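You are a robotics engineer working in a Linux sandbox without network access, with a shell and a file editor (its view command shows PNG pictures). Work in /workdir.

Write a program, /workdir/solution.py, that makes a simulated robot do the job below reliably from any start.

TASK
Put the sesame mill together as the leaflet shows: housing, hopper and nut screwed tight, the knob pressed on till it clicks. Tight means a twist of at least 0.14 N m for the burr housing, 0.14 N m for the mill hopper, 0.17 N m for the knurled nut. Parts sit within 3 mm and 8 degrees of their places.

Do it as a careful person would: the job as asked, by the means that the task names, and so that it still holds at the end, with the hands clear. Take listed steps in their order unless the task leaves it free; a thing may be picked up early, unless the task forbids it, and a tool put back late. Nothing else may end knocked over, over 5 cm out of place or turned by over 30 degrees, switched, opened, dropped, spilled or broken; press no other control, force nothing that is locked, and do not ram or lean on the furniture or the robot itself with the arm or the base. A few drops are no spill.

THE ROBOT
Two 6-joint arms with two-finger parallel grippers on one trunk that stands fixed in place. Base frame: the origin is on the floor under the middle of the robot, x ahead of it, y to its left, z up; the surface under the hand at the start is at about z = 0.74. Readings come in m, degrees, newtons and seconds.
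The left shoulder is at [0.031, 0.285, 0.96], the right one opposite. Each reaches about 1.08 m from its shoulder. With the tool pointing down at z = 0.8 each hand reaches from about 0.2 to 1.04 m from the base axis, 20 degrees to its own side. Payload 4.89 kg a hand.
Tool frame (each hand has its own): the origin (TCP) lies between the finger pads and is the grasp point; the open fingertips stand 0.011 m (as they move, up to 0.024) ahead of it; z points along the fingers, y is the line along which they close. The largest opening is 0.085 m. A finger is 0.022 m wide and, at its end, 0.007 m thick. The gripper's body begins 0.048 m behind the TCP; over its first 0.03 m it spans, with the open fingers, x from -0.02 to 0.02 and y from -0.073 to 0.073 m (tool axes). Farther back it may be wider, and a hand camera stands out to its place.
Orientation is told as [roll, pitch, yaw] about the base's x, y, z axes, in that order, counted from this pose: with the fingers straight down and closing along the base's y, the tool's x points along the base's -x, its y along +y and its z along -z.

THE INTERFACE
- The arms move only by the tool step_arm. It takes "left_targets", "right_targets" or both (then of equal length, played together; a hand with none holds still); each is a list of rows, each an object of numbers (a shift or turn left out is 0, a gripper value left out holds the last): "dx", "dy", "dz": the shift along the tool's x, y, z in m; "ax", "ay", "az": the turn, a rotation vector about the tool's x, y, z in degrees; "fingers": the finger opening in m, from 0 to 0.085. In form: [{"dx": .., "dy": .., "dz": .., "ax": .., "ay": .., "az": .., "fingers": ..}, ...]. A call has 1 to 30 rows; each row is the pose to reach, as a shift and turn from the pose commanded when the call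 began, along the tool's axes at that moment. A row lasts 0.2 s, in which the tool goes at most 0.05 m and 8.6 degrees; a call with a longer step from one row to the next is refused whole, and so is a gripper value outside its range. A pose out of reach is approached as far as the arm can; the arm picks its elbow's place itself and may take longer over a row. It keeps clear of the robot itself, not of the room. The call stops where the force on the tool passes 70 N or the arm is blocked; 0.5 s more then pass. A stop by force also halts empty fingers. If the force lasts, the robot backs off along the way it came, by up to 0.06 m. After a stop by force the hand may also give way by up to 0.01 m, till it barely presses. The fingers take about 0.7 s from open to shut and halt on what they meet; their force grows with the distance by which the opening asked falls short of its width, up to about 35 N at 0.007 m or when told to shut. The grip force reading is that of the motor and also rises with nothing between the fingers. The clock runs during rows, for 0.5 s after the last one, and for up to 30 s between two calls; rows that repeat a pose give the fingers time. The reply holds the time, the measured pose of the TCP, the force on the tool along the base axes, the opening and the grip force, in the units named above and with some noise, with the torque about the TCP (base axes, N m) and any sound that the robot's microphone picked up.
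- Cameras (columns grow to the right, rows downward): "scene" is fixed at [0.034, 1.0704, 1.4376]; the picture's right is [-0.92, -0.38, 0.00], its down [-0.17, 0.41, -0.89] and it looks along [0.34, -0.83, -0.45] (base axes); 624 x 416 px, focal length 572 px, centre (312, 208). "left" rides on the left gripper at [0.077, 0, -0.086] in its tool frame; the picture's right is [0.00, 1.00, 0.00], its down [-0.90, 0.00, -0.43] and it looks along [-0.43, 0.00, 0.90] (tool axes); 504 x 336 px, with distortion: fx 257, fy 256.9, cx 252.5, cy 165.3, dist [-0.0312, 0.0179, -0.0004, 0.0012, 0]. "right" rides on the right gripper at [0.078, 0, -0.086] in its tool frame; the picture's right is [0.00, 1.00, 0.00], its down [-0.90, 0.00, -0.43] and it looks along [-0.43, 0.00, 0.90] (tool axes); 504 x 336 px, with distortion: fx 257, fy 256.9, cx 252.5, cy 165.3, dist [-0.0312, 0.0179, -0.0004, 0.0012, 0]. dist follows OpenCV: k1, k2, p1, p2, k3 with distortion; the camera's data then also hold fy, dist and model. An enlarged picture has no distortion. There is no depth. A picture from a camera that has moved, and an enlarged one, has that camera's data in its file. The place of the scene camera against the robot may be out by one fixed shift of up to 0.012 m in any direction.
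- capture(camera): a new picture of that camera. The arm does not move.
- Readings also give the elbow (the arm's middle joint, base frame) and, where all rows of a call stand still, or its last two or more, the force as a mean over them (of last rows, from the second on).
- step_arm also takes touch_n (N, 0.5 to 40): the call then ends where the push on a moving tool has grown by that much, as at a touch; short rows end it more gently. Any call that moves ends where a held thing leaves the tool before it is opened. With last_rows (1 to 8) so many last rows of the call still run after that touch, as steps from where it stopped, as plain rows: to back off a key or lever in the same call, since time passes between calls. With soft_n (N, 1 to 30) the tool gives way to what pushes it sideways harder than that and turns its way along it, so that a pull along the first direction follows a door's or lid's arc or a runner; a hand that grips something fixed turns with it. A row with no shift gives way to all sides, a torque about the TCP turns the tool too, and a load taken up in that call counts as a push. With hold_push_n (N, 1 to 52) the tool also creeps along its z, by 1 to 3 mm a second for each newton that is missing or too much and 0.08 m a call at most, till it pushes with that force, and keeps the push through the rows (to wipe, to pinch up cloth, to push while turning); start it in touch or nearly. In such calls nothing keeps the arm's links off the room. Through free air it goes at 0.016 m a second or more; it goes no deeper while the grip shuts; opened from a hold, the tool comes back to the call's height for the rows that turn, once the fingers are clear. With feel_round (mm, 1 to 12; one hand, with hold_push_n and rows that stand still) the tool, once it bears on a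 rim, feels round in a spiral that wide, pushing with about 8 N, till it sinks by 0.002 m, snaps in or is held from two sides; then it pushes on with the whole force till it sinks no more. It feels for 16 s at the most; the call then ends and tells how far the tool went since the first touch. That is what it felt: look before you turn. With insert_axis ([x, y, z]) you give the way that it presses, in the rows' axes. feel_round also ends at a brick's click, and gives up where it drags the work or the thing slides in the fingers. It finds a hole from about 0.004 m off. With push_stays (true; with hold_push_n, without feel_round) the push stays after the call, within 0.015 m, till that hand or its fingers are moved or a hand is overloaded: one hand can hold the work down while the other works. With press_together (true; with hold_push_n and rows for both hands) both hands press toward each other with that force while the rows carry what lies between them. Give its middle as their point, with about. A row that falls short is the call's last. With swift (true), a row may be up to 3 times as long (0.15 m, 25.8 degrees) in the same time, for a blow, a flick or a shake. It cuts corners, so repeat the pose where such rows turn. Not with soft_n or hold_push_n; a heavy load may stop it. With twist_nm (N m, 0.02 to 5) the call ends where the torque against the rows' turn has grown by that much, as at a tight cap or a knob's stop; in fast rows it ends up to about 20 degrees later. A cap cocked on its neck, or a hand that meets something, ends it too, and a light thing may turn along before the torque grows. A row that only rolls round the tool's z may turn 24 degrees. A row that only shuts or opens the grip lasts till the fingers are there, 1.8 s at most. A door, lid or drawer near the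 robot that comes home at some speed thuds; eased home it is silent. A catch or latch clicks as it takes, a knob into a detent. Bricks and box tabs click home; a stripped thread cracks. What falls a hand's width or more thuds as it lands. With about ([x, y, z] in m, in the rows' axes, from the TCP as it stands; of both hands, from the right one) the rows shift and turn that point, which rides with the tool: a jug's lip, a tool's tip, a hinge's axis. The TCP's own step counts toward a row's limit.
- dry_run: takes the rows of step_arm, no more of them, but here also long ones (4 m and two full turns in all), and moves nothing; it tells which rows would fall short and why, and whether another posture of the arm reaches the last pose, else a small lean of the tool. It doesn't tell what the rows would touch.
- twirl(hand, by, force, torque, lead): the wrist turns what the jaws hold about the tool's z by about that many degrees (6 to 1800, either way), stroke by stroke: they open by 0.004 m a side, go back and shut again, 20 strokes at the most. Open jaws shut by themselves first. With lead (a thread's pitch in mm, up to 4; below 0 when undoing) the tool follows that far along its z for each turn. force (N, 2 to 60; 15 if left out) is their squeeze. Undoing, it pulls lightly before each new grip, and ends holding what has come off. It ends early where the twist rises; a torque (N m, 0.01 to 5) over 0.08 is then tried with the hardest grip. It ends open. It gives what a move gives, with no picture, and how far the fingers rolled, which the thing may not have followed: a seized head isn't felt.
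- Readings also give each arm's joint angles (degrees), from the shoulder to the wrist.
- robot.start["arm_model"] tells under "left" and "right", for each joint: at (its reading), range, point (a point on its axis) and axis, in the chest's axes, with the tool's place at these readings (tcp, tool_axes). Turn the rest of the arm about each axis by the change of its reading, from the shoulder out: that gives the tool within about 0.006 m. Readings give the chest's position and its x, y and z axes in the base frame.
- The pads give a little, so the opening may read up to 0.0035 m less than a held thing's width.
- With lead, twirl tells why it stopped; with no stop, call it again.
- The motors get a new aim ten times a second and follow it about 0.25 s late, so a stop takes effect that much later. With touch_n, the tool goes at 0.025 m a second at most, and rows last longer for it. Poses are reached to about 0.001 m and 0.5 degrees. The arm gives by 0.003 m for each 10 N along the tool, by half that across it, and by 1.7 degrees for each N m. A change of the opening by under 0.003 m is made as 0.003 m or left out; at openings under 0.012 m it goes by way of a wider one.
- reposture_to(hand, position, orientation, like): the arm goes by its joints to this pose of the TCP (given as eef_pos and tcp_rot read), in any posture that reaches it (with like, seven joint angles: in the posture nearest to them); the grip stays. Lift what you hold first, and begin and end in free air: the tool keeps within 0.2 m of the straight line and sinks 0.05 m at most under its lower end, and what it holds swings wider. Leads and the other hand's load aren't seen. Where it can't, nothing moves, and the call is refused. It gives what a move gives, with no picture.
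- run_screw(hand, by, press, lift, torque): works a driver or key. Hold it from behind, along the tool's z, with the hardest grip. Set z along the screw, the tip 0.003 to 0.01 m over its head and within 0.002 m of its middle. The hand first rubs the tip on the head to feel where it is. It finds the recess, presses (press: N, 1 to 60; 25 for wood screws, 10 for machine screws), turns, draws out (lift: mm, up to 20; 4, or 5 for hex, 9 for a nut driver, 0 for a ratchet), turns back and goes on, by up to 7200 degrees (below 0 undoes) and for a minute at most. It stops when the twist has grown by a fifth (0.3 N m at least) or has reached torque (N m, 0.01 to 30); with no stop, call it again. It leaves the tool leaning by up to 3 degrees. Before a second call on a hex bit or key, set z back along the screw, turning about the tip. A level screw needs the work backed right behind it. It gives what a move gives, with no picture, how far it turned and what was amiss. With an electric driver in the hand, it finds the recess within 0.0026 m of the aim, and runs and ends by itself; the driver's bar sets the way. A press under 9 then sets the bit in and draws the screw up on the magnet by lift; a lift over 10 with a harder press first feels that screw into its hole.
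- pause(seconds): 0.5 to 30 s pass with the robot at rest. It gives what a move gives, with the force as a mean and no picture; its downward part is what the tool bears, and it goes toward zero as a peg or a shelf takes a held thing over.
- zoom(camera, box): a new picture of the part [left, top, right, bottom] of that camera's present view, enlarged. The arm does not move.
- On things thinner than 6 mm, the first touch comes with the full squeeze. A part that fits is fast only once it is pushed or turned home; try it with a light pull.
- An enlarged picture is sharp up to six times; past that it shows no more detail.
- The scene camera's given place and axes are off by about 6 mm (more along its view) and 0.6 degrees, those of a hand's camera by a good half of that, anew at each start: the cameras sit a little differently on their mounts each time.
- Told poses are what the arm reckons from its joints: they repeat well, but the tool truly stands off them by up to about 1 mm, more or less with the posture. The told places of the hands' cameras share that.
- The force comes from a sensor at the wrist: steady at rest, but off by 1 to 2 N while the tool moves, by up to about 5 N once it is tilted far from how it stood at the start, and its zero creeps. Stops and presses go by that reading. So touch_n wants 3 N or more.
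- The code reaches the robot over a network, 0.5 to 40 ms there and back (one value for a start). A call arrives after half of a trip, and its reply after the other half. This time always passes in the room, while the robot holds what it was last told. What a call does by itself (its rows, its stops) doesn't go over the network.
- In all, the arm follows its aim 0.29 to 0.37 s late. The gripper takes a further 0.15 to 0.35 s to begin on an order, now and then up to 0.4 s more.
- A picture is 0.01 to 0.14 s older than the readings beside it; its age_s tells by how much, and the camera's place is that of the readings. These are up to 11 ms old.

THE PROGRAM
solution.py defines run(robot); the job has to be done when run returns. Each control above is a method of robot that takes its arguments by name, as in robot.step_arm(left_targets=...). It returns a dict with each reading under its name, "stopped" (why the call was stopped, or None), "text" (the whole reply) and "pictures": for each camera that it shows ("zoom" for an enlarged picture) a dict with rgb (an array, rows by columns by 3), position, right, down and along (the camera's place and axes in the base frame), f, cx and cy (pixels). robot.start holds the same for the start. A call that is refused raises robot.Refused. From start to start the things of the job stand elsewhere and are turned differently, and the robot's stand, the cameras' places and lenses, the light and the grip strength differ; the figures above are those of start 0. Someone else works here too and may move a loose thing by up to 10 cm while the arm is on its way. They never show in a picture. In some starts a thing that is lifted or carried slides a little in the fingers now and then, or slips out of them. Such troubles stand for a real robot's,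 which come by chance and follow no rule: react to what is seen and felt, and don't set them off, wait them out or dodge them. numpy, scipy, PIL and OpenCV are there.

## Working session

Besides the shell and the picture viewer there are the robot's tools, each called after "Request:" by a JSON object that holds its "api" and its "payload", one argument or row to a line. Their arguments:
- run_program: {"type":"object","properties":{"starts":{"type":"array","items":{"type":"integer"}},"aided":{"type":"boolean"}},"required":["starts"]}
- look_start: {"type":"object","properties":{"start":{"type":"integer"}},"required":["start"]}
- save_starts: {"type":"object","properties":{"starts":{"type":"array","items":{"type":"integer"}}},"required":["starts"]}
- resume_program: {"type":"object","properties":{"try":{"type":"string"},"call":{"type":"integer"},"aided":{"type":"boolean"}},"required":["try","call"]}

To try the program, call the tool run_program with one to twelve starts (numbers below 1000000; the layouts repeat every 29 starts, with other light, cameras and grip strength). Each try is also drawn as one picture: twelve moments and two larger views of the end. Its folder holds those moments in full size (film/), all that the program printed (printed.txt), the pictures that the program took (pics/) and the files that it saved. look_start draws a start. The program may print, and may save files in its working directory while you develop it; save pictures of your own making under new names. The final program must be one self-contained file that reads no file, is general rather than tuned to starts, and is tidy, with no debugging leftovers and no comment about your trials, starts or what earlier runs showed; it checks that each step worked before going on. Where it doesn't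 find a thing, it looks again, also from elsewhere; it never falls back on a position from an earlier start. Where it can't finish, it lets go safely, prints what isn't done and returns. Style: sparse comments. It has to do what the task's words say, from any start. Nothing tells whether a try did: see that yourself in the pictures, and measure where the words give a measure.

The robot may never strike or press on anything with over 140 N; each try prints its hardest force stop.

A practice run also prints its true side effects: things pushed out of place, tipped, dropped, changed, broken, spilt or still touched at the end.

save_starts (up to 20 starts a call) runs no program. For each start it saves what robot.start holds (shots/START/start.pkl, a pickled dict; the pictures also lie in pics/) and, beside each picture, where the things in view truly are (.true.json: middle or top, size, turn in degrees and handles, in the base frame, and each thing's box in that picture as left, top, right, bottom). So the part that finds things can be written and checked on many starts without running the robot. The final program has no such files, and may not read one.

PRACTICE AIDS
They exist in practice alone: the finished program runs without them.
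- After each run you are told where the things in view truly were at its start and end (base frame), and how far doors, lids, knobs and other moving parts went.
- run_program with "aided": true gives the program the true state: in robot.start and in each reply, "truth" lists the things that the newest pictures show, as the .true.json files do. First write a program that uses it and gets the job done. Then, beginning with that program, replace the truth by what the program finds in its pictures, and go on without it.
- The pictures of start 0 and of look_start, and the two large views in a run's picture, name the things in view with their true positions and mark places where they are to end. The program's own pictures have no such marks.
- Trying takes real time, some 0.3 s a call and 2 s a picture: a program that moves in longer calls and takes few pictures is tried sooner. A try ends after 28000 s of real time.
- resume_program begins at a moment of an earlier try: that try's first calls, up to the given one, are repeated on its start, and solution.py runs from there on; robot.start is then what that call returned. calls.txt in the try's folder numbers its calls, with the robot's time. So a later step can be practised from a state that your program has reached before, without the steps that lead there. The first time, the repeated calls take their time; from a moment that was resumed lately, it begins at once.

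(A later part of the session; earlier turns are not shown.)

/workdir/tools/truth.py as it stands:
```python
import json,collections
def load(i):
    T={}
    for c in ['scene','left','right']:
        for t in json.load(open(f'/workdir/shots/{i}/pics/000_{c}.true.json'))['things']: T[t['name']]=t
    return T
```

```bash
cd /workdir && cat src/hand.py src/survey.py src/scene.py
```

```text
class Failure(Exception):
    """A step that did not work."""


class Hand:
    """One arm with its gripper and camera."""

    def __init__(self, robot, name):
        self.robot, self.name = robot, name
        self.side = 1 if name == 'left' else -1
        self.links = Linkage(robot.start['arm_model'][name], np.array(robot.start['chest position']))
        self.read(robot.start)
        self.aim = self.now
        picture = robot.start['pictures'][name]
        self.mount = inv(self.now) @ pose(picture['position'], camera_axes(picture))
        self.lens = picture['f'], np.array([picture['cx'], picture['cy']]), np.array(picture['rgb'].shape[1::-1])
        self.misfit = np.zeros(6)

    def read(self, reply):
        position, turns, self.force, self.torque, opening = (
            np.array(reply[f'{self.name}_{key}'], float) for key in ('eef_pos', 'tcp_rot', 'wrist_force', 'torque', 'gripper_width'))
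        self.now = pose(position, Rotation.from_euler('xyz', turns, degrees=True).as_matrix() @ DOWN)
        self.opening = float(opening)
        self.reply = reply

    def call(self, control, **arguments):
        self.read(getattr(self.robot, control)(**arguments))
        return self.reply['stopped']

    def follow(self, path, fingers=None, pace=1.0, rest=0, **options):
        """Moves through the poses; returns why it was stopped, or None."""
        steps, A = [], self.aim
        for B in path:
            turn = turn_of(A[:3, :3].T @ B[:3, :3])
            most = 22 if np.hypot(*turn[:2]) < 1e-3 and np.allclose(A[:3, 3], B[:3, 3], atol=1e-6) else 8.4
            n = int(max(np.linalg.norm(B[:3, 3] - A[:3, 3]) / 0.045, np.linalg.norm(turn) / most) / pace) + 1
            steps += [between(A, B, (k + 1) / n) for k in range(n)]
            A = B
        steps += [A] * rest
        for first in range(0, len(steps), 30):
            rows = []
            for B in steps[first:first + 30]:
                step = inv(self.aim) @ B
                rows.append(dict(zip(('dx', 'dy', 'dz', 'ax', 'ay', 'az'), np.r_[step[:3, 3], turn_of(step[:3, :3])].tolist())))
                if fingers is not None:
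                    rows[-1]['fingers'] = float(np.clip(fingers, 0, 0.085))
            stopped = self.call('step_arm', **{f'{self.name}_targets': rows}, **options)
            astray = stopped or 'hold_push_n' in options or np.linalg.norm(self.now[:3, 3] - B[:3, 3]) > 0.004
            self.aim = self.now if astray else B
            if stopped:
                return stopped
        return None

    def swing(self, B, **options):
        return self.follow(self.links.arc(self.aim, B), **options)

    def grip(self, opening):
        return self.follow([self.aim], opening)

    def settle(self, B):
        """Takes out the small error that a move leaves."""
        for _ in range(3):
            error = inv(self.now) @ B
            if np.linalg.norm(error[:3, 3]) < 0.25 * MM and np.linalg.norm(turn_of(error[:3, :3])) < 0.25:
                break
            self.aim = self.now
            self.follow([B], rest=1)
        self.aim = B

    def camera(self, tool):
        return tool @ self.mount @ pose(self.misfit[:3], spin(self.misfit[3:], 180 / np.pi))

    def viewpoint(self, point, axes, distance, above=18):
        """The tool pose with these axes from which the point shows that many degrees above the picture's middle."""
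        camera = self.camera(pose(axes=axes))
        ray = camera[:3, :3] @ [0, -np.sin(np.radians(above)), np.cos(np.radians(above))]
        return pose(point - distance * ray - camera[:3, 3], axes)

    def shoot(self, point=None, radius=None):
        """A whole picture, or an enlarged one of a ball round the point."""
        if point is None:
            picture = self.robot.capture(camera=self.name)['pictures'][self.name]
        else:
            f, centre, size = self.lens
            q = apply(inv(self.camera(self.now)), point)
            half = np.clip(f * radius * np.linalg.norm(q) / q[2] ** 2, size[1] / 12, size[1] / 2.2) * size / size[1]
            middle = np.clip(centre + f * q[:2] / max(q[2], 0.01), half, size - half)
            box = np.round(np.r_[middle - half, middle + half]).astype(int).tolist()
            picture = self.robot.zoom(camera=self.name, box=box)['pictures']['zoom']
        tool = pose(self.now[:3, 3], camera_axes(picture) @ self.mount[:3, :3].T)
        return Shot(picture, self.camera(tool), tool, self.opening)


def camera_axes(picture):
    return Rotation.from_matrix(np.column_stack([picture['right'], picture['down'], picture['along']])).as_matrix()


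def facing(yaw=0.0, pitch=0.0):
    """Tool axes: pointing down, pitched toward the camera's side by so many degrees, then turned about the vertical."""
    return spin(UP, yaw) @ spin([0, 1, 0], -pitch) @ DOWN


CELL = 0.0025
CELLS = np.stack(np.meshgrid(np.arange(0.12, 1.12, CELL), np.arange(-0.72, 0.72, CELL), [0], indexing='ij'), -1)[:, :, 0]
# log lightness, red and blue of each part against the table's grey
TONES = {
    'cup': (-0.2, -0.18, -0.06), 'housing': (0, 0.02, -0.04), 'shaft': (0, 0.08, -0.15), 'cone': (0.27, 0.02, -0.05),
    'ring': (0.25, 0.02, -0.05), 'sleeve': (-0.8, 0.09, -0.07), 'hopper': (0, 0.06, -0.13), 'lid': (0, 0.24, -0.26),
    'crank': (0.1, 0.05, -0.1), 'nut': (0, 0.15, -0.85), 'knob': (-0.1, 0.3, -0.33)}


def tone(rgb):
    logs = np.log(rgb + 5)
    return np.stack([logs[..., 1], logs[..., 0] - logs[..., 1], logs[..., 2] - logs[..., 1]], -1)


class Chart:
    """The table from above, pieced together from wide shots."""

    def __init__(self, shots, table):
        self.shots, self.cells = shots, CELLS + UP * (table + 0.008)
        weights, tones, corners = [], [], []
        for shot in shots:
            seen = np.uint8(shot.shows(self.cells[::4, ::4].reshape(-1, 3))).reshape(self.cells[::4, ::4].shape[:2])
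            seen = cv2.resize(cv2.erode(seen, np.ones((3, 3), np.uint8)), self.cells.shape[1::-1]) > 0
            distance = np.linalg.norm(self.cells - shot.eye, axis=-1)
            seen &= distance < 0.68
            pixels = shot.project(self.cells)
            seen_tones = tone(sample(shot.smooth(1), pixels))
            plain = seen_tones[seen]
            greyness = plain @ [-0.5, -2, 2]
            shot.grey = np.median(plain[greyness >= np.percentile(greyness, 70)], 0)
            grain, spread = shot.grain(1), 0.009 * shot.f / (shot.eye[2] - table)
            corner = cv2.GaussianBlur(np.linalg.norm(grain, axis=2), (0, 0), spread)
            corner -= np.linalg.norm(cv2.GaussianBlur(grain, (0, 0), spread), axis=2)
            weights.append(seen / distance ** 4)
            tones.append(seen_tones - shot.grey)
            corners.append(np.log(sample(corner, pixels) + 0.02))
        weights = np.array(weights) / (np.sum(weights, 0) + 1e-9)
        self.tones = np.float32((np.array(tones) * weights[..., None]).sum(0))
        self.corners = np.float32(np.exp((np.array(corners) * weights).sum(0)) * (weights.sum(0) > 0.5))

    def stamp(self, image, patches, yaws, allowed):
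        """The level pose at which patches (x, y, half sizes, weight) sum up most of the image."""
        ticks = np.arange(-0.27, 0.271, CELL)
        around = np.stack(np.meshgrid(ticks, ticks, [0], indexing='ij'), -1)[:, :, 0]
        found = []
        for yaw in yaws:
            local = (around @ spin(UP, yaw))[..., :2]
            kernel = sum(weight * np.clip((half - abs(local - at)) / CELL + 0.5, 0, 1).prod(-1) for at, half, weight in patches)
            response = np.where(allowed, cv2.filter2D(image, -1, np.float32(kernel), borderType=cv2.BORDER_CONSTANT), -np.inf)
            found.append((response.max(), pose(CELLS.reshape(-1, 3)[response.argmax()], spin(UP, yaw))))
        return max(found, key=lambda f: f[0])[1]

    def board(self, side):
        wood = np.clip(self.tones[..., 1] - self.tones[..., 2], 0.05, 0.25)
        inner, edge, outer = (np.array(BOARD[:2]) + by for by in (-0.02, 0, 0.018))
        patches = [((0, 0), inner, -1), ((0, 0), edge, 2), ((0, 0), outer, -1)]
        return self.stamp(wood, patches, np.arange(-45, 45, 1.5), side * CELLS[..., 1] > 0.1)

    def leaflet(self, cup):
        """The middle of the leaflet's lower edge."""
        blue = self.tones[..., 0] + self.tones[..., 2]
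        step = np.clip(np.roll(blue, -3, 0) - np.roll(blue, 3, 0), 0.05, 0.3) - 0.05
        patches = [((0, 0), (0.005, 0.21), 2), ((0, 0), (0.005, 0.26), -1)]
        ahead = CELLS - cup
        return self.stamp(step, patches, np.arange(-24, 25, 1.5), (abs(ahead[..., 0] - 0.19) < 0.13) & (abs(ahead[..., 1]) < 0.25))

    def spots(self, allowed, most):
        """Places with edges in all directions, the clearest first."""
        smooth = cv2.GaussianBlur(self.corners, (0, 0), 0.005 / CELL)
        peaks = (smooth >= cv2.dilate(smooth, np.ones((15, 15), np.uint8))) & (smooth > 0.12) & allowed
        return self.cells[peaks][np.argsort(-smooth[peaks])[:most]]

    def nearest(self, point, count=3):
        shots = [shot for shot in self.shots if shot.shows(point + np.array([[0, 0, 0], [0, 0, 0.03]])).all()]
        return sorted(shots, key=lambda shot: np.linalg.norm(shot.eye - point))[:count]


def likeness(name, T, shots):
    """How well the colour at that pose suits the part, up to 1."""
    shape, seen = SHAPES[name], [np.empty((0, 3))]
    for shot in shots:
        points = apply(T, shape.skin[~shape.hides(shape.skin, apply(inv(T), shot.eye))])
        seen.append(tone(sample(shot.smooth(1), shot.project(points[shot.shows(points)]))) - shot.grey)
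    seen = np.vstack(seen)
    return np.exp(-(((np.median(seen, 0) - TONES[name]) / [1.0, 0.25, 0.5]) ** 2).sum()) if len(seen) else 0.0


BOARD = 0.14, 0.13, 0.009
LYING = {'knob': (83, 0.0107), 'sleeve': (90, 0.0075)}


class Solid:
    """A box, or with two half sizes a cylinder, round the origin of T."""

    def __init__(self, T, *half):
        self.back, self.half = inv(T), np.array(half)

    def distance(self, points):
        q = apply(self.back, points)
        if len(self.half) == 2:
            q = np.c_[np.hypot(q[:, 0], q[:, 1]), q[:, 2]]
        q = abs(q) - self.half


def solids_of(name, T):
    shape = SHAPES[name]
    if name == 'cup':
        return [Solid(T @ pose((0, 0, 0.006)), 0.043, 0.006), Solid(T @ pose(shape.middle), 0.03, 0.023)]
    if name == 'shaft':
        return [Solid(T @ pose(shape.middle), 0.004, shape.height / 2), Solid(T @ pose((0, 0, 0.012)), 0.007, 0.002)]
    found = [Solid(T @ pose(shape.middle), shape.radius, shape.height / 2)]
    if name == 'ring':
        found.append(Solid(T @ pose(shape.middle), 0.0243, 0.003, 0.003))
    if name == 'crank':
        found += [Solid(T @ pose((0.04, 0, 0.002)), 0.034, 0.006, 0.002), Solid(T @ pose((PIN, 0, 0.01)), 0.003, 0.008)]
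    return found


def hull(opening):
    """Balls (x, y, z, r) that fill out the gripper and its camera, in the tool's frame."""
    balls = []
    for low, high in [*finger_boxes(opening), [(-0.02, -0.04, -0.08), (0.02, 0.04, -0.048)]]:
        ticks = [np.linspace(a, b, int((b - a) / 0.009) + 2) for a, b in zip(low, high)]
        balls.append(np.stack(np.meshgrid(*ticks, [0]), -1).reshape(-1, 4))
    body = [(0, 0, z, 0.04) for z in np.arange(-0.11, -0.24, -0.025)]
    return np.vstack(balls + body + [(0.08, 0, -0.096, 0.024), (0.055, 0, -0.115, 0.018)])


def balls_of(name):
    """Balls round a part, in its own frame."""
    shape = SHAPES[name]
    points = np.vstack([shape.rims[::4, :3], shape.keys[::4, :3], np.outer(np.linspace(0, 2, 12), shape.middle)])
    return np.c_[points, np.full(len(points), 0.002)]


def posture(tilt, heading):
    """Axes of a part whose top leans by tilt toward the heading."""
    return spin(UP, heading) @ spin([0, 1, 0], tilt)


def yaw_of(T):
    return np.degrees(np.arctan2(T[1, 0], T[0, 0]))


def tilt_of(T):
    return angle(T[:3, 2], UP)


class Scene:
    """Where things are, and how to move among them."""

    def __init__(self, hands):
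        self.hands = hands
        self.table = 0.74
        self.parts = {}
        self.boards = []
        self.fixtures = []
        self.loads = {}

    def floors(self):
        return [Solid(pose((0, 0, self.table - 1)), 3, 3, 1)] + [Solid(pose((x, y, self.table), spin(UP, yaw)), *BOARD) for x, y, yaw in self.boards]

    def things(self, without=()):
        return self.fixtures + [solid for name, T in self.parts.items() if name not in without for solid in solids_of(name, T)]

    def solids(self):
        return self.floors() + self.things()

    def body(self, hand, opening=None, loaded=True):
        balls = hull(hand.opening if opening is None else opening)
        if loaded and hand in self.loads:
            name, held = self.loads[hand]
            load = balls_of(name)
            balls = np.vstack([balls, np.c_[apply(held, load[:, :3]), load[:, 3]]])
        return balls

    def room(self, hand, poses, balls, solids):
        """The least gap between the arm and the solids over these poses; below 0 where one is out of reach."""
        if min(hand.links.slack(T) for T in poses) < 2:
            return -1.0
        points, radii = [], []
        for T in poses:
            elbow, *wrist = hand.links.solve(T)[1]
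            points += [apply(T, balls[:, :3]), wrist, np.linspace(elbow, wrist[0], 6)]
            radii += [balls[:, 3], [0.06] * 3, [0.05] * 6]
        points, radii = np.vstack(points), np.concatenate(radii)
        return min((solid.distance(points) - radii).min() for solid in solids)

    def route(self, hand, A, B, opening=None):
        """The lowest clear way from A to B: up, across and down."""
        balls, solids = self.body(hand, opening), self.solids()
        for height in np.arange(min(A[2, 3], B[2, 3]), self.table + 0.5, 0.015):
            a, b = hand.links.raised(A, height), hand.links.raised(B, height)
            if self.room(hand, [a, b], balls, solids) > 0.014:
                way = [hand.links.raised(T, height) for T in hand.links.arc(a, b)]
                if self.room(hand, way, balls, solids) > 0.014:
                    return [a] * 3 * (a is not A) + way + [b, B] * (b is not B)
        raise Failure(f'the {hand.name} arm finds no clear way')

    def travel(self, hand, B, opening=None):
        stopped = hand.follow(self.route(hand, hand.aim, B, opening), opening, rest=2)
        if stopped:
            raise Failure(f'the {hand.name} arm was stopped: {stopped}')

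    def clear(self, hand, T, gap=0.015):
        return self.room(hand, [T], self.body(hand), self.solids()) > gap

    def calibrate(self, hand):
        """Learns how the camera sits on its mount from views of the cup's mouth; this also gives the table's height."""
        cup = SHAPES['cup']
        mouth = loop(20.98, 46) * ([MM] * 3 + [1] * 3)
        seen = []
        for yaw, pitch, distance, above in ((0, 0, 0.3, 22), (0, 0, 0.2, 22), (0, 28, 0.2, 0), (-90, 0, 0.2, 0),
                                            (-90, 0, 0.2, 22), (90, 0, 0.2, 0), (90, 0, 0.2, 22)):
            top = apply(self.parts['cup'], UP * cup.height)
            view = hand.viewpoint(top, facing(yaw, pitch), distance, above)
            if not self.clear(hand, view):
                continue
            self.travel(hand, view)
            shot = hand.shoot(top, 0.036)
            T = fit(cup, slide(cup, self.parts['cup'], shot, 0.012)[1], [shot], [3, 3, 5, 0.5, 0.5, 1])
            points = apply(T, mouth[:, :3])
            _, pixels, normals = shot.traced(points[shot.shows(points)], mouth[shot.shows(points), 3:])
            offsets, clear = shot.edge_offsets(pixels, normals, 2.5)
            seen.append((shot, (pixels + normals * offsets[:, None])[clear > 0.3]))

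        def gaps(x):
            hand.misfit = x[:6] * MM
            found = [x[:6] * 0.02]
            for shot, pixels in seen:
                shot.camera = hand.camera(shot.tool)
                found.append(np.linalg.norm(shot.on_level(pixels, x[8] * MM)[:, :2] / MM - x[6:8], axis=1) - 20.98)
            return np.concatenate(found)

        best = least_squares(gaps, np.r_[hand.misfit, top] / MM, loss='soft_l1', f_scale=0.15)
        error = np.percentile(abs(gaps(best.x)), 90)
        print('calibrate', hand.name, len(seen), best.x.round(2), round(error, 3))  # DEV
        self.parts['cup'] = pose(best.x[6:] * MM - UP * cup.height)
        self.table = self.parts['cup'][2, 3]
        return error

    def view_from_above(self, hand, point, distance, above=18):
        views = (hand.viewpoint(point, facing(yaw * hand.side, pitch), distance + more, above)
                 for more in (0, 0.04, 0.1) for pitch in (0, 15, -15) for yaw in (0, 45, -45, 90, -90, 135, -135))
        for view in views:
            if self.clear(hand, view):
                return view
        raise Failure(f'the {hand.name} arm cannot look there')

    def guesses(self, name, middle):
        """Poses in which a loose part may rest with its middle over that point."""
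        shape = SHAPES[name]
        rests = [(0, 0, level + shape.height / 2) for level in (0, BOARD[2])]
        if name in LYING:
            tilt, height = LYING[name]
            rests += [(tilt, heading, level + height) for heading in range(0, 360, 10) for level in (0, BOARD[2])]
            rests += [(56, heading, 0.016) for heading in range(0, 360, 15)]
        elif name in ('housing', 'ring', 'hopper', 'lid'):
            rests += [(tilt, heading, shape.height / 2 + 0.007) for tilt in (11, 22) for heading in range(0, 360, 30)]
        elif name == 'crank':
            rests = [(0, 0, 0.019 + shape.height / 2)]
        return [pose((*middle[:2], self.table + height), posture(tilt, heading)) @ pose(-shape.middle) for tilt, heading, height in rests]

    def locate(self, hand, name):
        """Measures a part from two sides of the place where it was last seen; False if it is not there."""
        shape, before = SHAPES[name], self.parts[name]
        middle = apply(before, shape.middle)
        top = middle + UP * shape.height / 2 * abs(before[2, 2])
        view = self.view_from_above(hand, top, 0.165)
        self.travel(hand, view)
        radius = (0.012 if name == 'shaft' else shape.reach) + 0.012
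        shots = [hand.shoot(top if name == 'shaft' else middle, radius)]
        others = [(SHAPES[other], T) for other, T in self.parts.items() if other != name and np.linalg.norm(T[:3, 3] - middle) < 0.09]
        tried = sorted((slide(shape, T, shots[0], 0.01, others=others) for T in self.guesses(name, middle)), key=lambda t: -t[0])
        poses = [fit(shape, T, shots, [3, 3, 4, 6, 6, 6], others=others) for _, T in tried[:8]]
        self.travel(hand, self.view_from_above(hand, middle, 0.19 + (shape.height / 2 if name == 'shaft' else 0), -3))
        shots.append(hand.shoot(middle, shape.reach + 0.008))
        poses = [fit(shape, T, shots, [3, 3, 5, 6, 6, 6], others=others) for T in poses]
        T = max(poses, key=lambda T: match(shape, T, shots, others=others))
        quality = match(shape, T, shots, others=others)
        free = T  # DEV
        if tilt_of(T) < 5:
            T = fit(shape, pose(apply(T, shape.middle) - shape.middle), shots, [2, 2, 2, 0.01, 0.01, 1], others=others)
        if shape.period:
            T = find_key(shape, T, shots, others)
            T = fit(shape, T, shots, [1, 1, 1, 0.01, 0.01, 3], True, others, (0.7, 0.4, 0.3), T[:3, :3])
        note('locate', name, shots, T, 'match %.2f free %s' % (quality, ptxt(free)))  # DEV
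        self.parts[name] = T
        return quality > 0.3
```

```bash
cd /workdir && cat src/job.py src/dev.py tools/build.py
```

```text
# width, height of the fingertips over the part's foot, directions in which the jaws may close
ROUND = range(0, 360, 15)
GRIPS = {
    'housing': (58, 6, ROUND), 'shaft': (7, 72, range(0, 360, 60)), 'cone': (17, 15, range(0, 360, 60)), 'ring': (40.8, 18, ROUND),
    'sleeve': (15, 25, ROUND), 'hopper': (58, 30, ROUND), 'lid': (58, 8.5, ROUND), 'crank': (19, 3, (90,)),
    'nut': (24, 3.5, ROUND), 'knob': (24, 12, ROUND)}
# height of each part's foot in the finished mill
SEATS = {'cup': 0, 'housing': 38, 'shaft': 39.2, 'cone': 53, 'ring': 52.2, 'sleeve': 79, 'hopper': 60, 'lid': 103, 'crank': 124,
         'nut': 136.5, 'knob': 127.5}


def backed(T, by):
    return T @ pose((0, 0, -by))


def turned(T, centre, degrees):
    """A pose turned about the vertical through centre."""
    return pose(centre, spin(UP, degrees)) @ pose(-centre) @ T


class Job(Scene):
    def __init__(self, robot):
        self.robot = robot
        super().__init__([Hand(robot, 'left'), Hand(robot, 'right')])
        self.left, self.right = self.hands
        self.mill = ['cup']

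    def park(self, hand):
        home = pose((0.42, hand.side * 0.55, self.table + 0.33), DOWN)
        if not np.allclose(hand.aim, home, atol=0.005):
            self.travel(hand, home)

    def hand_for(self, name):
        hand = self.left if self.parts[name][1, 3] > 0 else self.right
        self.park(self.right if hand is self.left else self.left)
        return hand

    def merit(self, hand, G, opening, name):
        """How freely the open hand comes in to a part; below 0 where it does not."""
        poses, balls = [G, backed(G, 0.02), backed(G, 0.05)], self.body(hand, opening, False)
        floor, side = (self.room(hand, poses, balls, solids) / MM for solids in (self.floors(), self.things([name])))
        return min(floor, side) if min(floor, side) < 0.5 else 2 * min(floor, 3) + min(side, 8) + min(hand.links.slack(G), 20) / 5

    def grasps(self, name):
        width, height, directions = GRIPS[name]
        return [self.parts[name] @ pose((0, 0, height * MM + tip(width * MM)), spin(UP, direction - 90) @ DOWN) for direction in directions]

    def take(self, hand, name, grasps):
        width = GRIPS[name][0] * MM
        options = [(self.merit(hand, G, width + spare, name) + spare / 0.008 - angle(G[:3, 0], DOWN[:, 0]) / 90, G, width + spare)
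                   for G in grasps for spare in (0.018, 0.01)]
        merit, G, opening = max(options, key=lambda option: option[0])
        part = apply(inv(G) @ self.parts[name], balls_of(name)[:, :3])
        above = backed(G, tip(opening) - part[:, 2].min() + 0.01)
        self.travel(hand, above, opening)
        hand.settle(above)
        hand.follow([G], touch_n=4, rest=1)
        hand.settle(G)
        hand.grip(0)
        held = inv(hand.now) @ self.parts.pop(name)
        print('[%d] gripped' % COUNT[0], name, hand.opening, 'merit %.1f' % merit, ptxt(hand.now @ pose(axes=DOWN)))  # DEV
        self.loads[hand] = name, held
        hand.follow([shifted(hand.aim, UP * 0.025)], pace=0.5, rest=1)

    def let_go(self, hand, spare=0.012):
        name, held = self.loads.pop(hand)
        self.parts[name] = hand.now @ held
        hand.grip(GRIPS[name][0] * MM + spare)
        hand.aim = hand.now
        part = apply(held, balls_of(name)[:, :3])
        hand.follow([backed(hand.aim, tip(hand.opening) - part[:, 2].min() + 0.008)], pace=0.5)

    def stand_up(self, hand, name):
        """Takes a lying part with the hand leaning one way, and sets it down on its foot with the hand leaning the other."""
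        T, width, shape = self.parts[name], GRIPS[name][0] * MM, SHAPES[name]
        T = self.parts[name] = pose(T[:3, 3], posture(tilt_of(T), np.degrees(np.arctan2(T[1, 2], T[0, 2]))))
        spot = apply(T, shape.middle)
        plans = []
        for slant, flip in ((58, 180), (54, 180), (50, 180), (25, 0), (30, 0), (35, 0)):
            reach = 0.011 * np.sin(np.radians(slant)) + shape.height * 0.5 - 0.009
            grasps = [T @ backed(pose((depth * MM, 0, reach), facing(0, slant) @ spin(UP, flip)), tip(width)) for depth in range(5, -5, -1)]
            G = max(grasps, key=lambda G: self.merit(hand, G, width + 0.01, name))
            ease = self.merit(hand, G, width + 0.01, name)
            for yaw in range(0, 360, 30):
                P = pose((*spot[:2], self.level(spot)), spin(UP, yaw)) @ inv(T) @ G
                plans.append((min(ease, self.merit(hand, P, width + 0.012, name)) - angle(G[:3, 0], P[:3, 0]) / 200, G, P))
        merit, G, P = max(plans, key=lambda plan: plan[0])
        print('stand up', merit, ptxt(G @ pose(axes=DOWN)), ptxt(P @ pose(axes=DOWN)))  # DEV
        self.take(hand, name, [G])
        self.travel(hand, shifted(P, UP * 0.015))
        self.inspect(hand)
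        hand.follow([shifted(P, -UP * 0.003)], touch_n=3)
        self.let_go(hand)

    def level(self, point):
        on_board = any(board.distance(np.array([[*point[:2], self.table]]))[0] < 0 for board in self.floors()[1:])
        return self.table + on_board * BOARD[2]

    def fetch(self, name):
        hand = self.hand_for(name)
        self.locate(hand, name)
        if tilt_of(self.parts[name]) > 40:
            self.stand_up(hand, name)
            self.locate(hand, name)
        self.take(hand, name, self.grasps(name))
        return hand

    def inspect(self, hand):
        """Measures how the part sits in the fingers."""
        name, held = self.loads[hand]
        shape = SHAPES[name]
        shot = hand.shoot(apply(hand.now @ held, shape.middle), shape.reach + 0.004)
        T = fit(shape, shot.tool @ held, [shot], [0.7, 0.7, 1, 1, 1.5, 2], bool(shape.period), frame=shot.tool[:3, :3])
        note('held', name, [shot], T, 'match %.2f %s -> %s' % (match(shape, T, [shot]), ptxt(pose(axes=DOWN) @ held), ptxt(pose(axes=DOWN) @ inv(shot.tool) @ T)))  # DEV
        self.loads[hand] = name, inv(shot.tool) @ T

    def seat(self, name, yaw=0.0):
        return pose(self.parts['cup'][:3, 3] + UP * SEATS[name] * MM, spin(UP, yaw))

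    def top(self):
        return max(SEATS[name] * MM + SHAPES[name].height for name in self.mill)

    def others(self, name):
        return [(SHAPES[other], self.parts[other]) for other in self.mill if other != name]

    def sight(self, hand, yaw, point):
        """Brings the camera over a point of the mill, with the held part beside it."""
        name, held = self.loads[hand]
        axes = facing(yaw)
        drop = apply(held, balls_of(name)[:, :3])[:, 2].max()
        self.travel(hand, pose(np.r_[point[:2], self.table + self.top() + drop + 0.018] - axes @ [0.058, 0, 0], axes))

    def measure_mill(self, hand):
        widest = next(name for name in ('lid', 'hopper', 'housing', 'cup') if name in self.mill)
        shape, T, others = SHAPES[widest], self.parts[widest], self.others(widest)
        shot = hand.shoot(apply(T, UP * shape.height), 0.036)
        found = slide(shape, T, shot, 0.008, others=others)[1]
        for name in self.mill:
            self.parts[name] = shifted(self.parts[name], found[:3, 3] - T[:3, 3])
        T, others = found, self.others(widest)
        found = fit(shape, T, [shot], [2, 2, 0.2, 0.05, 0.05, 0.1], others=others)
        if shape.period:
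            found = fit(shape, find_key(shape, found, [shot], others), [shot], [1, 1, 0.2, 0.05, 0.05, 3], True, others, (0.7, 0.4, 0.3))
        note('mill', widest, [shot], found, 'match %.2f' % match(shape, found, [shot], others=others))  # DEV
        for name in self.mill:
            self.parts[name] = shifted(self.parts[name], (found[:3, 3] - T[:3, 3]) * [1, 1, 0])
        self.parts[widest][:3, :3] = spin(UP, yaw_of(found))

    def measure_shaft(self, hand):
        shape, others = SHAPES['tip'], []
        T = self.seat('shaft', yaw_of(self.parts['shaft']))
        shot = hand.shoot(apply(T, UP * shape.height), 0.01)
        T = slide(shape, T, shot, 0.005, 0.25 * MM)[1]
        T = fit(shape, T, [shot], [1, 1, 0.1, 0.05, 0.05, 0.1], spreads=(0.5, 0.3, 0.2))
        T = fit(shape, find_key(shape, T, [shot]), [shot], [1, 1, 0.1, 0.05, 0.05, 5], True, spreads=(0.3, 0.2, 0.15))
        note('shaft', 'tip', [shot], T, 'match %.2f' % match(shape, T, [shot], True))  # DEV
        foot = self.seat('shaft')[:3, 3]
        axis = unit(apply(T, UP * shape.height) - foot)
        self.parts['shaft'] = pose(foot, spin(np.cross(UP, axis), 180 / np.pi) @ spin(UP, yaw_of(T)))

    def tool_yaw(self, hand, part_yaw, period, wanted=0.0):
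        """The tool's yaw, nearest the wanted one, that brings the held part to a yaw."""
        return wanted + wrap(part_yaw - yaw_of(pose(axes=DOWN) @ self.loads[hand][1]) - wanted, period)

    def target(self, hand, seat, yaw):
        """The tool pose with about this yaw that holds the part upright at seat."""
        held = self.loads[hand][1]
        return pose(seat, spin(UP, yaw + yaw_of(pose(axes=DOWN) @ held))) @ inv(held)

    def lower(self, hand, goal, entry, aside=np.zeros(3), short=-0.002, touch=5):
        """Lowers the part from entry over the goal till it touches; returns the height that is left."""
        above = shifted(goal, aside + UP * (entry + 0.005))
        self.travel(hand, above)
        hand.settle(above)
        hand.follow([shifted(goal, aside + UP * (entry - 0.012)), shifted(goal, UP * short)] if entry > 0.02 else [shifted(goal, UP * short)], touch_n=touch, rest=1)
        print('[%d] lowered' % COUNT[0], self.loads[hand][0], 'left %.1f' % ((hand.now[2, 3] - goal[2, 3]) / MM), hand.force)  # DEV
        return hand.now[2, 3] - goal[2, 3]

    def check(self, hand, name):
        shape, others = SHAPES[name], self.others(name)
        T = self.seat(name, yaw_of(self.parts[name])) if name != 'knob' else self.parts[name]
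        shot = hand.shoot(apply(T, shape.middle), shape.reach + 0.008)
        poses = [fit(shape, shifted(T, UP * up * MM), [shot], [0.3, 0.3, 3, 0.5, 0.5, 1], others=others, spreads=(1, 0.6, 0.3)) for up in (0, 2.5, 5, 8, 12)]
        found = max(poses, key=lambda P: match(shape, P, [shot], others=others))
        note('check', name, [shot], found, 'match %.2f up %.1f' % (match(shape, found, [shot], others=others), (found[2, 3] - T[2, 3]) / MM))  # DEV
        self.parts[name] = T
        self.mill.append(name)

    def screw(self, hand, name, start, end, push, twist):
        """Turns the held part home in strokes between two yaws; the push keeps the mill from turning along."""
        width = GRIPS[name][0] * MM
        centre = apply(hand.now @ self.loads[hand][1], np.zeros(3))
        total = 0  # DEV
        for stroke in range(30):
            hand.follow([hand.aim] * 3, hold_push_n=push)
            yaw = yaw_of(hand.now @ pose(axes=DOWN))
            sweep = (yaw - end + 20) % 360 - 20
            path = [turned(hand.aim, centre, -a) for a in np.linspace(0, sweep, int(sweep / 8) + 2)[1:]]
            stopped = None
            for first in range(0, len(path), 30):
                stopped = stopped or hand.follow(path[first:first + 30], hold_push_n=push, twist_nm=twist)
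            total += (yaw - yaw_of(hand.now @ pose(axes=DOWN)) + 20) % 360 - 20  # DEV
            print('[%d] stroke' % COUNT[0], round(total), 'foot %.1f' % (((hand.now @ self.loads[hand][1])[2, 3] - self.seat(name)[2, 3]) / MM), hand.force, hand.torque, hand.opening)  # DEV
            if stopped:
                break
            height = hand.now[2, 3]
            hand.follow([backed(hand.aim, push * 0.45 * MM)], rest=1)
            hand.grip(width + 0.01)
            hand.aim = hand.now
            here = pose((*centre[:2], height), facing(yaw_of(hand.now @ pose(axes=DOWN))))
            hand.follow([here])
            hand.follow([turned(here, centre, (start - end) * k / 2) for k in (1, 2)], rest=1)
            hand.settle(pose(here[:3, 3], facing(start)))
            hand.grip(0)
            part = pose((*centre[:2], height - apply(self.loads[hand][1], np.zeros(3))[2]))
            self.loads[hand] = name, inv(hand.now) @ part
        for k in range(3):  # DEV
            hand.follow([turned(hand.aim, centre, -1)], rest=2, hold_push_n=push)  # DEV
            print('   more', hand.force, hand.torque, ptxt(hand.now @ pose(axes=DOWN)))  # DEV
        hand.follow([backed(hand.aim, push * 0.45 * MM)], rest=1)

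    def screw_on(self, name):
        hand = self.fetch(name)
        self.sight(hand, 0, self.parts['cup'][:3, 3])
        self.measure_mill(hand)
        self.inspect(hand)
        self.lower(hand, self.target(hand, self.seat(name)[:3, 3], 0), self.top() - SEATS[name] * MM)
        snapshot(self, name + '_on')  # DEV
        self.screw(hand, name, 110, -110, 18, 0.18)
        self.let_go(hand)
        self.check(hand, name)

    def set_in(self, name):
        hand = self.fetch(name)
        mate = {'cone': 'shaft', 'crank': 'shaft', 'ring': 'housing'}.get(name)
        wanted = self.tool_yaw(hand, 110, 360) if name == 'crank' else 0
        period = SHAPES[mate].period if mate else 0
        yaw = self.tool_yaw(hand, yaw_of(self.parts[mate]), period, wanted) if mate else 0
        self.sight(hand, yaw, self.parts['cup'][:3, 3])
        self.measure_mill(hand)
        aside = np.zeros(3)
        if name in ('cone', 'sleeve', 'lid', 'crank'):
            self.measure_shaft(hand)
            aside = self.parts['shaft'][:3, 2] * [1, 1, 0] * 0.1
        self.inspect(hand)
        yaw = self.tool_yaw(hand, yaw_of(self.parts[mate]), period, yaw) if mate else 0
        goal = self.target(hand, self.seat(name)[:3, 3], yaw)
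        palm = self.table + self.top() + 0.0015 - (goal[2, 3] + 0.048) if name != 'shaft' else -1
        self.lower(hand, goal, self.top() - SEATS[name] * MM, aside, max(palm, -0.002))
        self.let_go(hand)
        self.check(hand, name)

    def screw_nut(self):
        hand = self.fetch('nut')
        helper = self.right if hand is self.left else self.left
        direction = yaw_of(self.parts['crank'])
        yaw = wrap(direction)
        self.sight(hand, yaw, self.parts['cup'][:3, 3])
        self.measure_mill(hand)
        self.measure_shaft(hand)
        self.inspect(hand)
        goal = self.target(hand, apply(self.parts['shaft'], UP * 0.1) * [1, 1, 0] + UP * self.seat('nut')[2, 3], yaw)
        self.lower(hand, goal, 0.011)
        snapshot(self, 'nut_on')  # DEV
        hold = backed(pose(apply(self.parts['crank'], np.array([0.057, 0, 0.002])), facing(direction - 180, 52)), 0.014)
        above = backed(hold, 0.05)
        self.travel(helper, above, 0.04)
        helper.follow([hold], touch_n=4)
        helper.grip(0)
        print('holder', helper.opening, helper.force)  # DEV
        snapshot(self, 'nut_held')  # DEV
        for k in range(3):
            hand.call('twirl', hand=hand.name, by=900, force=15, torque=0.25, lead=1)
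            print('[%d] twirl' % COUNT[0], ptxt(hand.now @ pose(axes=DOWN)), hand.force, hand.torque, hand.opening, hand.reply['text'].split('chest axes')[1].split('\n')[1:])  # DEV
            if hand.reply['stopped'] or 'twist' in hand.reply['text']:
                break
        hand.aim = hand.now
        snapshot(self, 'nut_tight')  # DEV
        self.let_go(hand)
        helper.grip(0.04)
        helper.aim = helper.now
        helper.follow([above], pace=0.5)
        self.check(hand, 'nut')
        self.park(helper)

    def press_knob(self):
        hand = self.fetch('knob')
        pin = apply(self.parts['crank'], np.array([PIN, 0, 0.0035]))
        self.sight(hand, 0, pin)
        shape = SHAPES['crank']
        shot = hand.shoot(pin, 0.03)
        T = fit(shape, self.parts['crank'], [shot], [1, 1, 0.2, 0.1, 0.1, 3], True, self.others('crank'))
        note('pin', 'crank', [shot], T)  # DEV
        self.parts['crank'] = T
        self.inspect(hand)
        goal = self.target(hand, apply(T, np.array([PIN, 0, 0.0035])), 0)
        self.lower(hand, goal, 0.016)
        snapshot(self, 'knob_on')  # DEV
        for push in (8, 14, 20, 26, 32):
            hand.follow([hand.aim] * 5, hold_push_n=push)
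            print('[%d] press' % COUNT[0], push, 'left %.1f' % ((hand.now[2, 3] - goal[2, 3]) / MM), hand.force, ptxt(hand.now @ pose(axes=DOWN)), hand.reply['text'].split('\n')[-2:])  # DEV
        hand.follow([backed(hand.aim, 0.014)], rest=1)
        self.inspect(hand)
        self.let_go(hand)
        self.check(hand, 'knob')


# ---- dev wrapper
import pickle, base64, zlib, traceback, io
from PIL import Image, ImageDraw
np.set_printoptions(suppress=True, linewidth=200)
LOG = []
COUNT = [0]
NAMES = dict(cup='mill cup', shaft='mill shaft', cone='cone burr', ring='ring burr', sleeve='spacer sleeve', lid='hopper lid', crank='mill crank',
             housing='burr housing', hopper='mill hopper', nut='knurled nut', knob='crank knob')


def ptxt(T):
    return '(%.1f %.1f %.1f t%.1f>%.0f y%.1f)' % (*(T[:3, 3] * 1000), angle(T[:3, 2], UP), np.degrees(np.arctan2(T[1, 2], T[0, 2])), yaw_of(T))


def note(tag, name, shots, T, text=''):
    print('[%d]' % COUNT[0], tag, name, '' if T is None else ptxt(T), text)
    LOG.append((COUNT[0], tag, name, [{k: v for k, v in s.__dict__.items() if k != 'cache'} for s in shots], T, text))


class Proxy:
    def __init__(self, robot):
        self.__dict__['r'] = robot

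    def __getattr__(self, k):
        v = getattr(self.r, k)
        if k in ('start', 'Refused'):
            return v

        def f(**a):
            COUNT[0] += 1
            o = v(**a)
            if o['stopped'] and VERBOSE:
                print('[%d] STOP' % COUNT[0], o['stopped'][:200])
            for line in o['text'].split('\n'):
                if 'heard' in line.lower():
                    print('[%d] SOUND' % COUNT[0], line[:200])
            return o
        return f


VERBOSE = True


def snapshot(job, tag):
    state = dict(count=COUNT[0], job={k: v for k, v in job.__dict__.items() if k not in ('hands', 'robot', 'loads', 'fixtures', 'left', 'right')},
                 loads={h.name: v for h, v in job.loads.items()}, fixtures=[(s.back, s.half) for s in job.fixtures],
                 hands=[{k: v for k, v in h.__dict__.items() if k not in ('robot', 'links', 'reply')} for h in job.hands])
    pickle.dump(state, open('state_%s.pkl' % tag, 'wb'))
    print('[%d] snapshot %s' % (COUNT[0], tag))


def restore(job):
    state = pickle.loads(zlib.decompress(base64.b64decode(STATE)))
    COUNT[0] = state['count']
    job.__dict__.update(state['job'])
    for h, d in zip(job.hands, state['hands']):
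        h.__dict__.update(d)
    job.loads = {h: state['loads'][h.name] for h in job.hands if h.name in state['loads']}
    job.fixtures = [Solid(inv(b), *half) for b, half in state['fixtures']]


def true_survey(job):
    have = {t['name']: t for t in job.robot.start['truth']}
    best = min(TRUTH, key=lambda L: sum(np.abs(np.array(L[n]['centre']) - have[n]['centre']).sum() for n in have if n in L))
    for k, n in NAMES.items():
        if n not in best:
            continue
        t = best[n]
        R = spin(UP, t['yaw']) if t['tilt'] < 45 else posture(t['tilt'], t['yaw'])
        job.parts[k] = pose(t['centre'], R) @ pose(-SHAPES[k].middle - ([0.032, 0, 0.003] if k == 'crank' else np.zeros(3)))
    for n in ('burr board', 'crank board'):
        job.boards.append((*best[n]['centre'][:2], best[n]['yaw'] + 90))
    t = best['mill leaflet']
    job.fixtures.append(Solid(pose(t['centre'], spin(UP, t['yaw'] + 90) @ spin([0, 1, 0], 36)) @ pose((0.1, 0, 0)), 0.1, 0.21, 0.165))
    job.fixtures.append(Solid(pose((t['centre'][0] + 1.19, 0, 1)), 1, 3, 3))


def run(robot):
    if STATE:
        robot.start.update(pickle.loads(zlib.decompress(base64.b64decode(MODEL))))
    try:
        main(Proxy(robot))
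    except Exception:
        print(traceback.format_exc())
    finally:
        pickle.dump(LOG, open('log.pkl', 'wb'))
import sys, pickle, zlib, base64, re, argparse
a=argparse.ArgumentParser(); a.add_argument('--exp'); a.add_argument('--state'); a.add_argument('--final',action='store_true'); a.add_argument('--out',default='/workdir/solution.py')
a=a.parse_args()
import os
parts=[p for p in ['kin','shapes','vision','hand','survey','scene','job'] if os.path.exists(f'/workdir/src/{p}.py')]
s=''.join(open(f'/workdir/src/{p}.py').read() for p in parts)
enc=lambda o: repr(base64.b64encode(zlib.compress(pickle.dumps(o))).decode())
if a.final:
    s=''.join(l for l in s.splitlines(True) if not l.rstrip().endswith('# DEV'))
else:
    s=s.replace('def run(robot):','def main(robot):')
    s+=open('/workdir/src/dev.py').read()
    exec(open('/workdir/tools/truth.py').read())
    st=pickle.load(open('/workdir/shots/0/start.pkl','rb'))
    pics={h:dict(st['pictures'][h],rgb=st['pictures'][h]['rgb']*0) for h in('left','right')}
    s+='\nMODEL = '+enc({'arm_model':st['arm_model'],'pictures':pics,'chest position':st['chest position']})+'\n'
    if a.exp:
        s+='TRUTH = pickle.loads(zlib.decompress(base64.b64decode(%s)))\n'%enc([load(i) for i in range(29)])
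    s+='STATE = '+(enc(pickle.load(open(a.state,'rb'))) if a.state else 'None')+'\n'
    if a.exp: s+='\n\n'+open(a.exp).read()
open(a.out,'w').write(s)
compile(s,'solution.py','exec')
```

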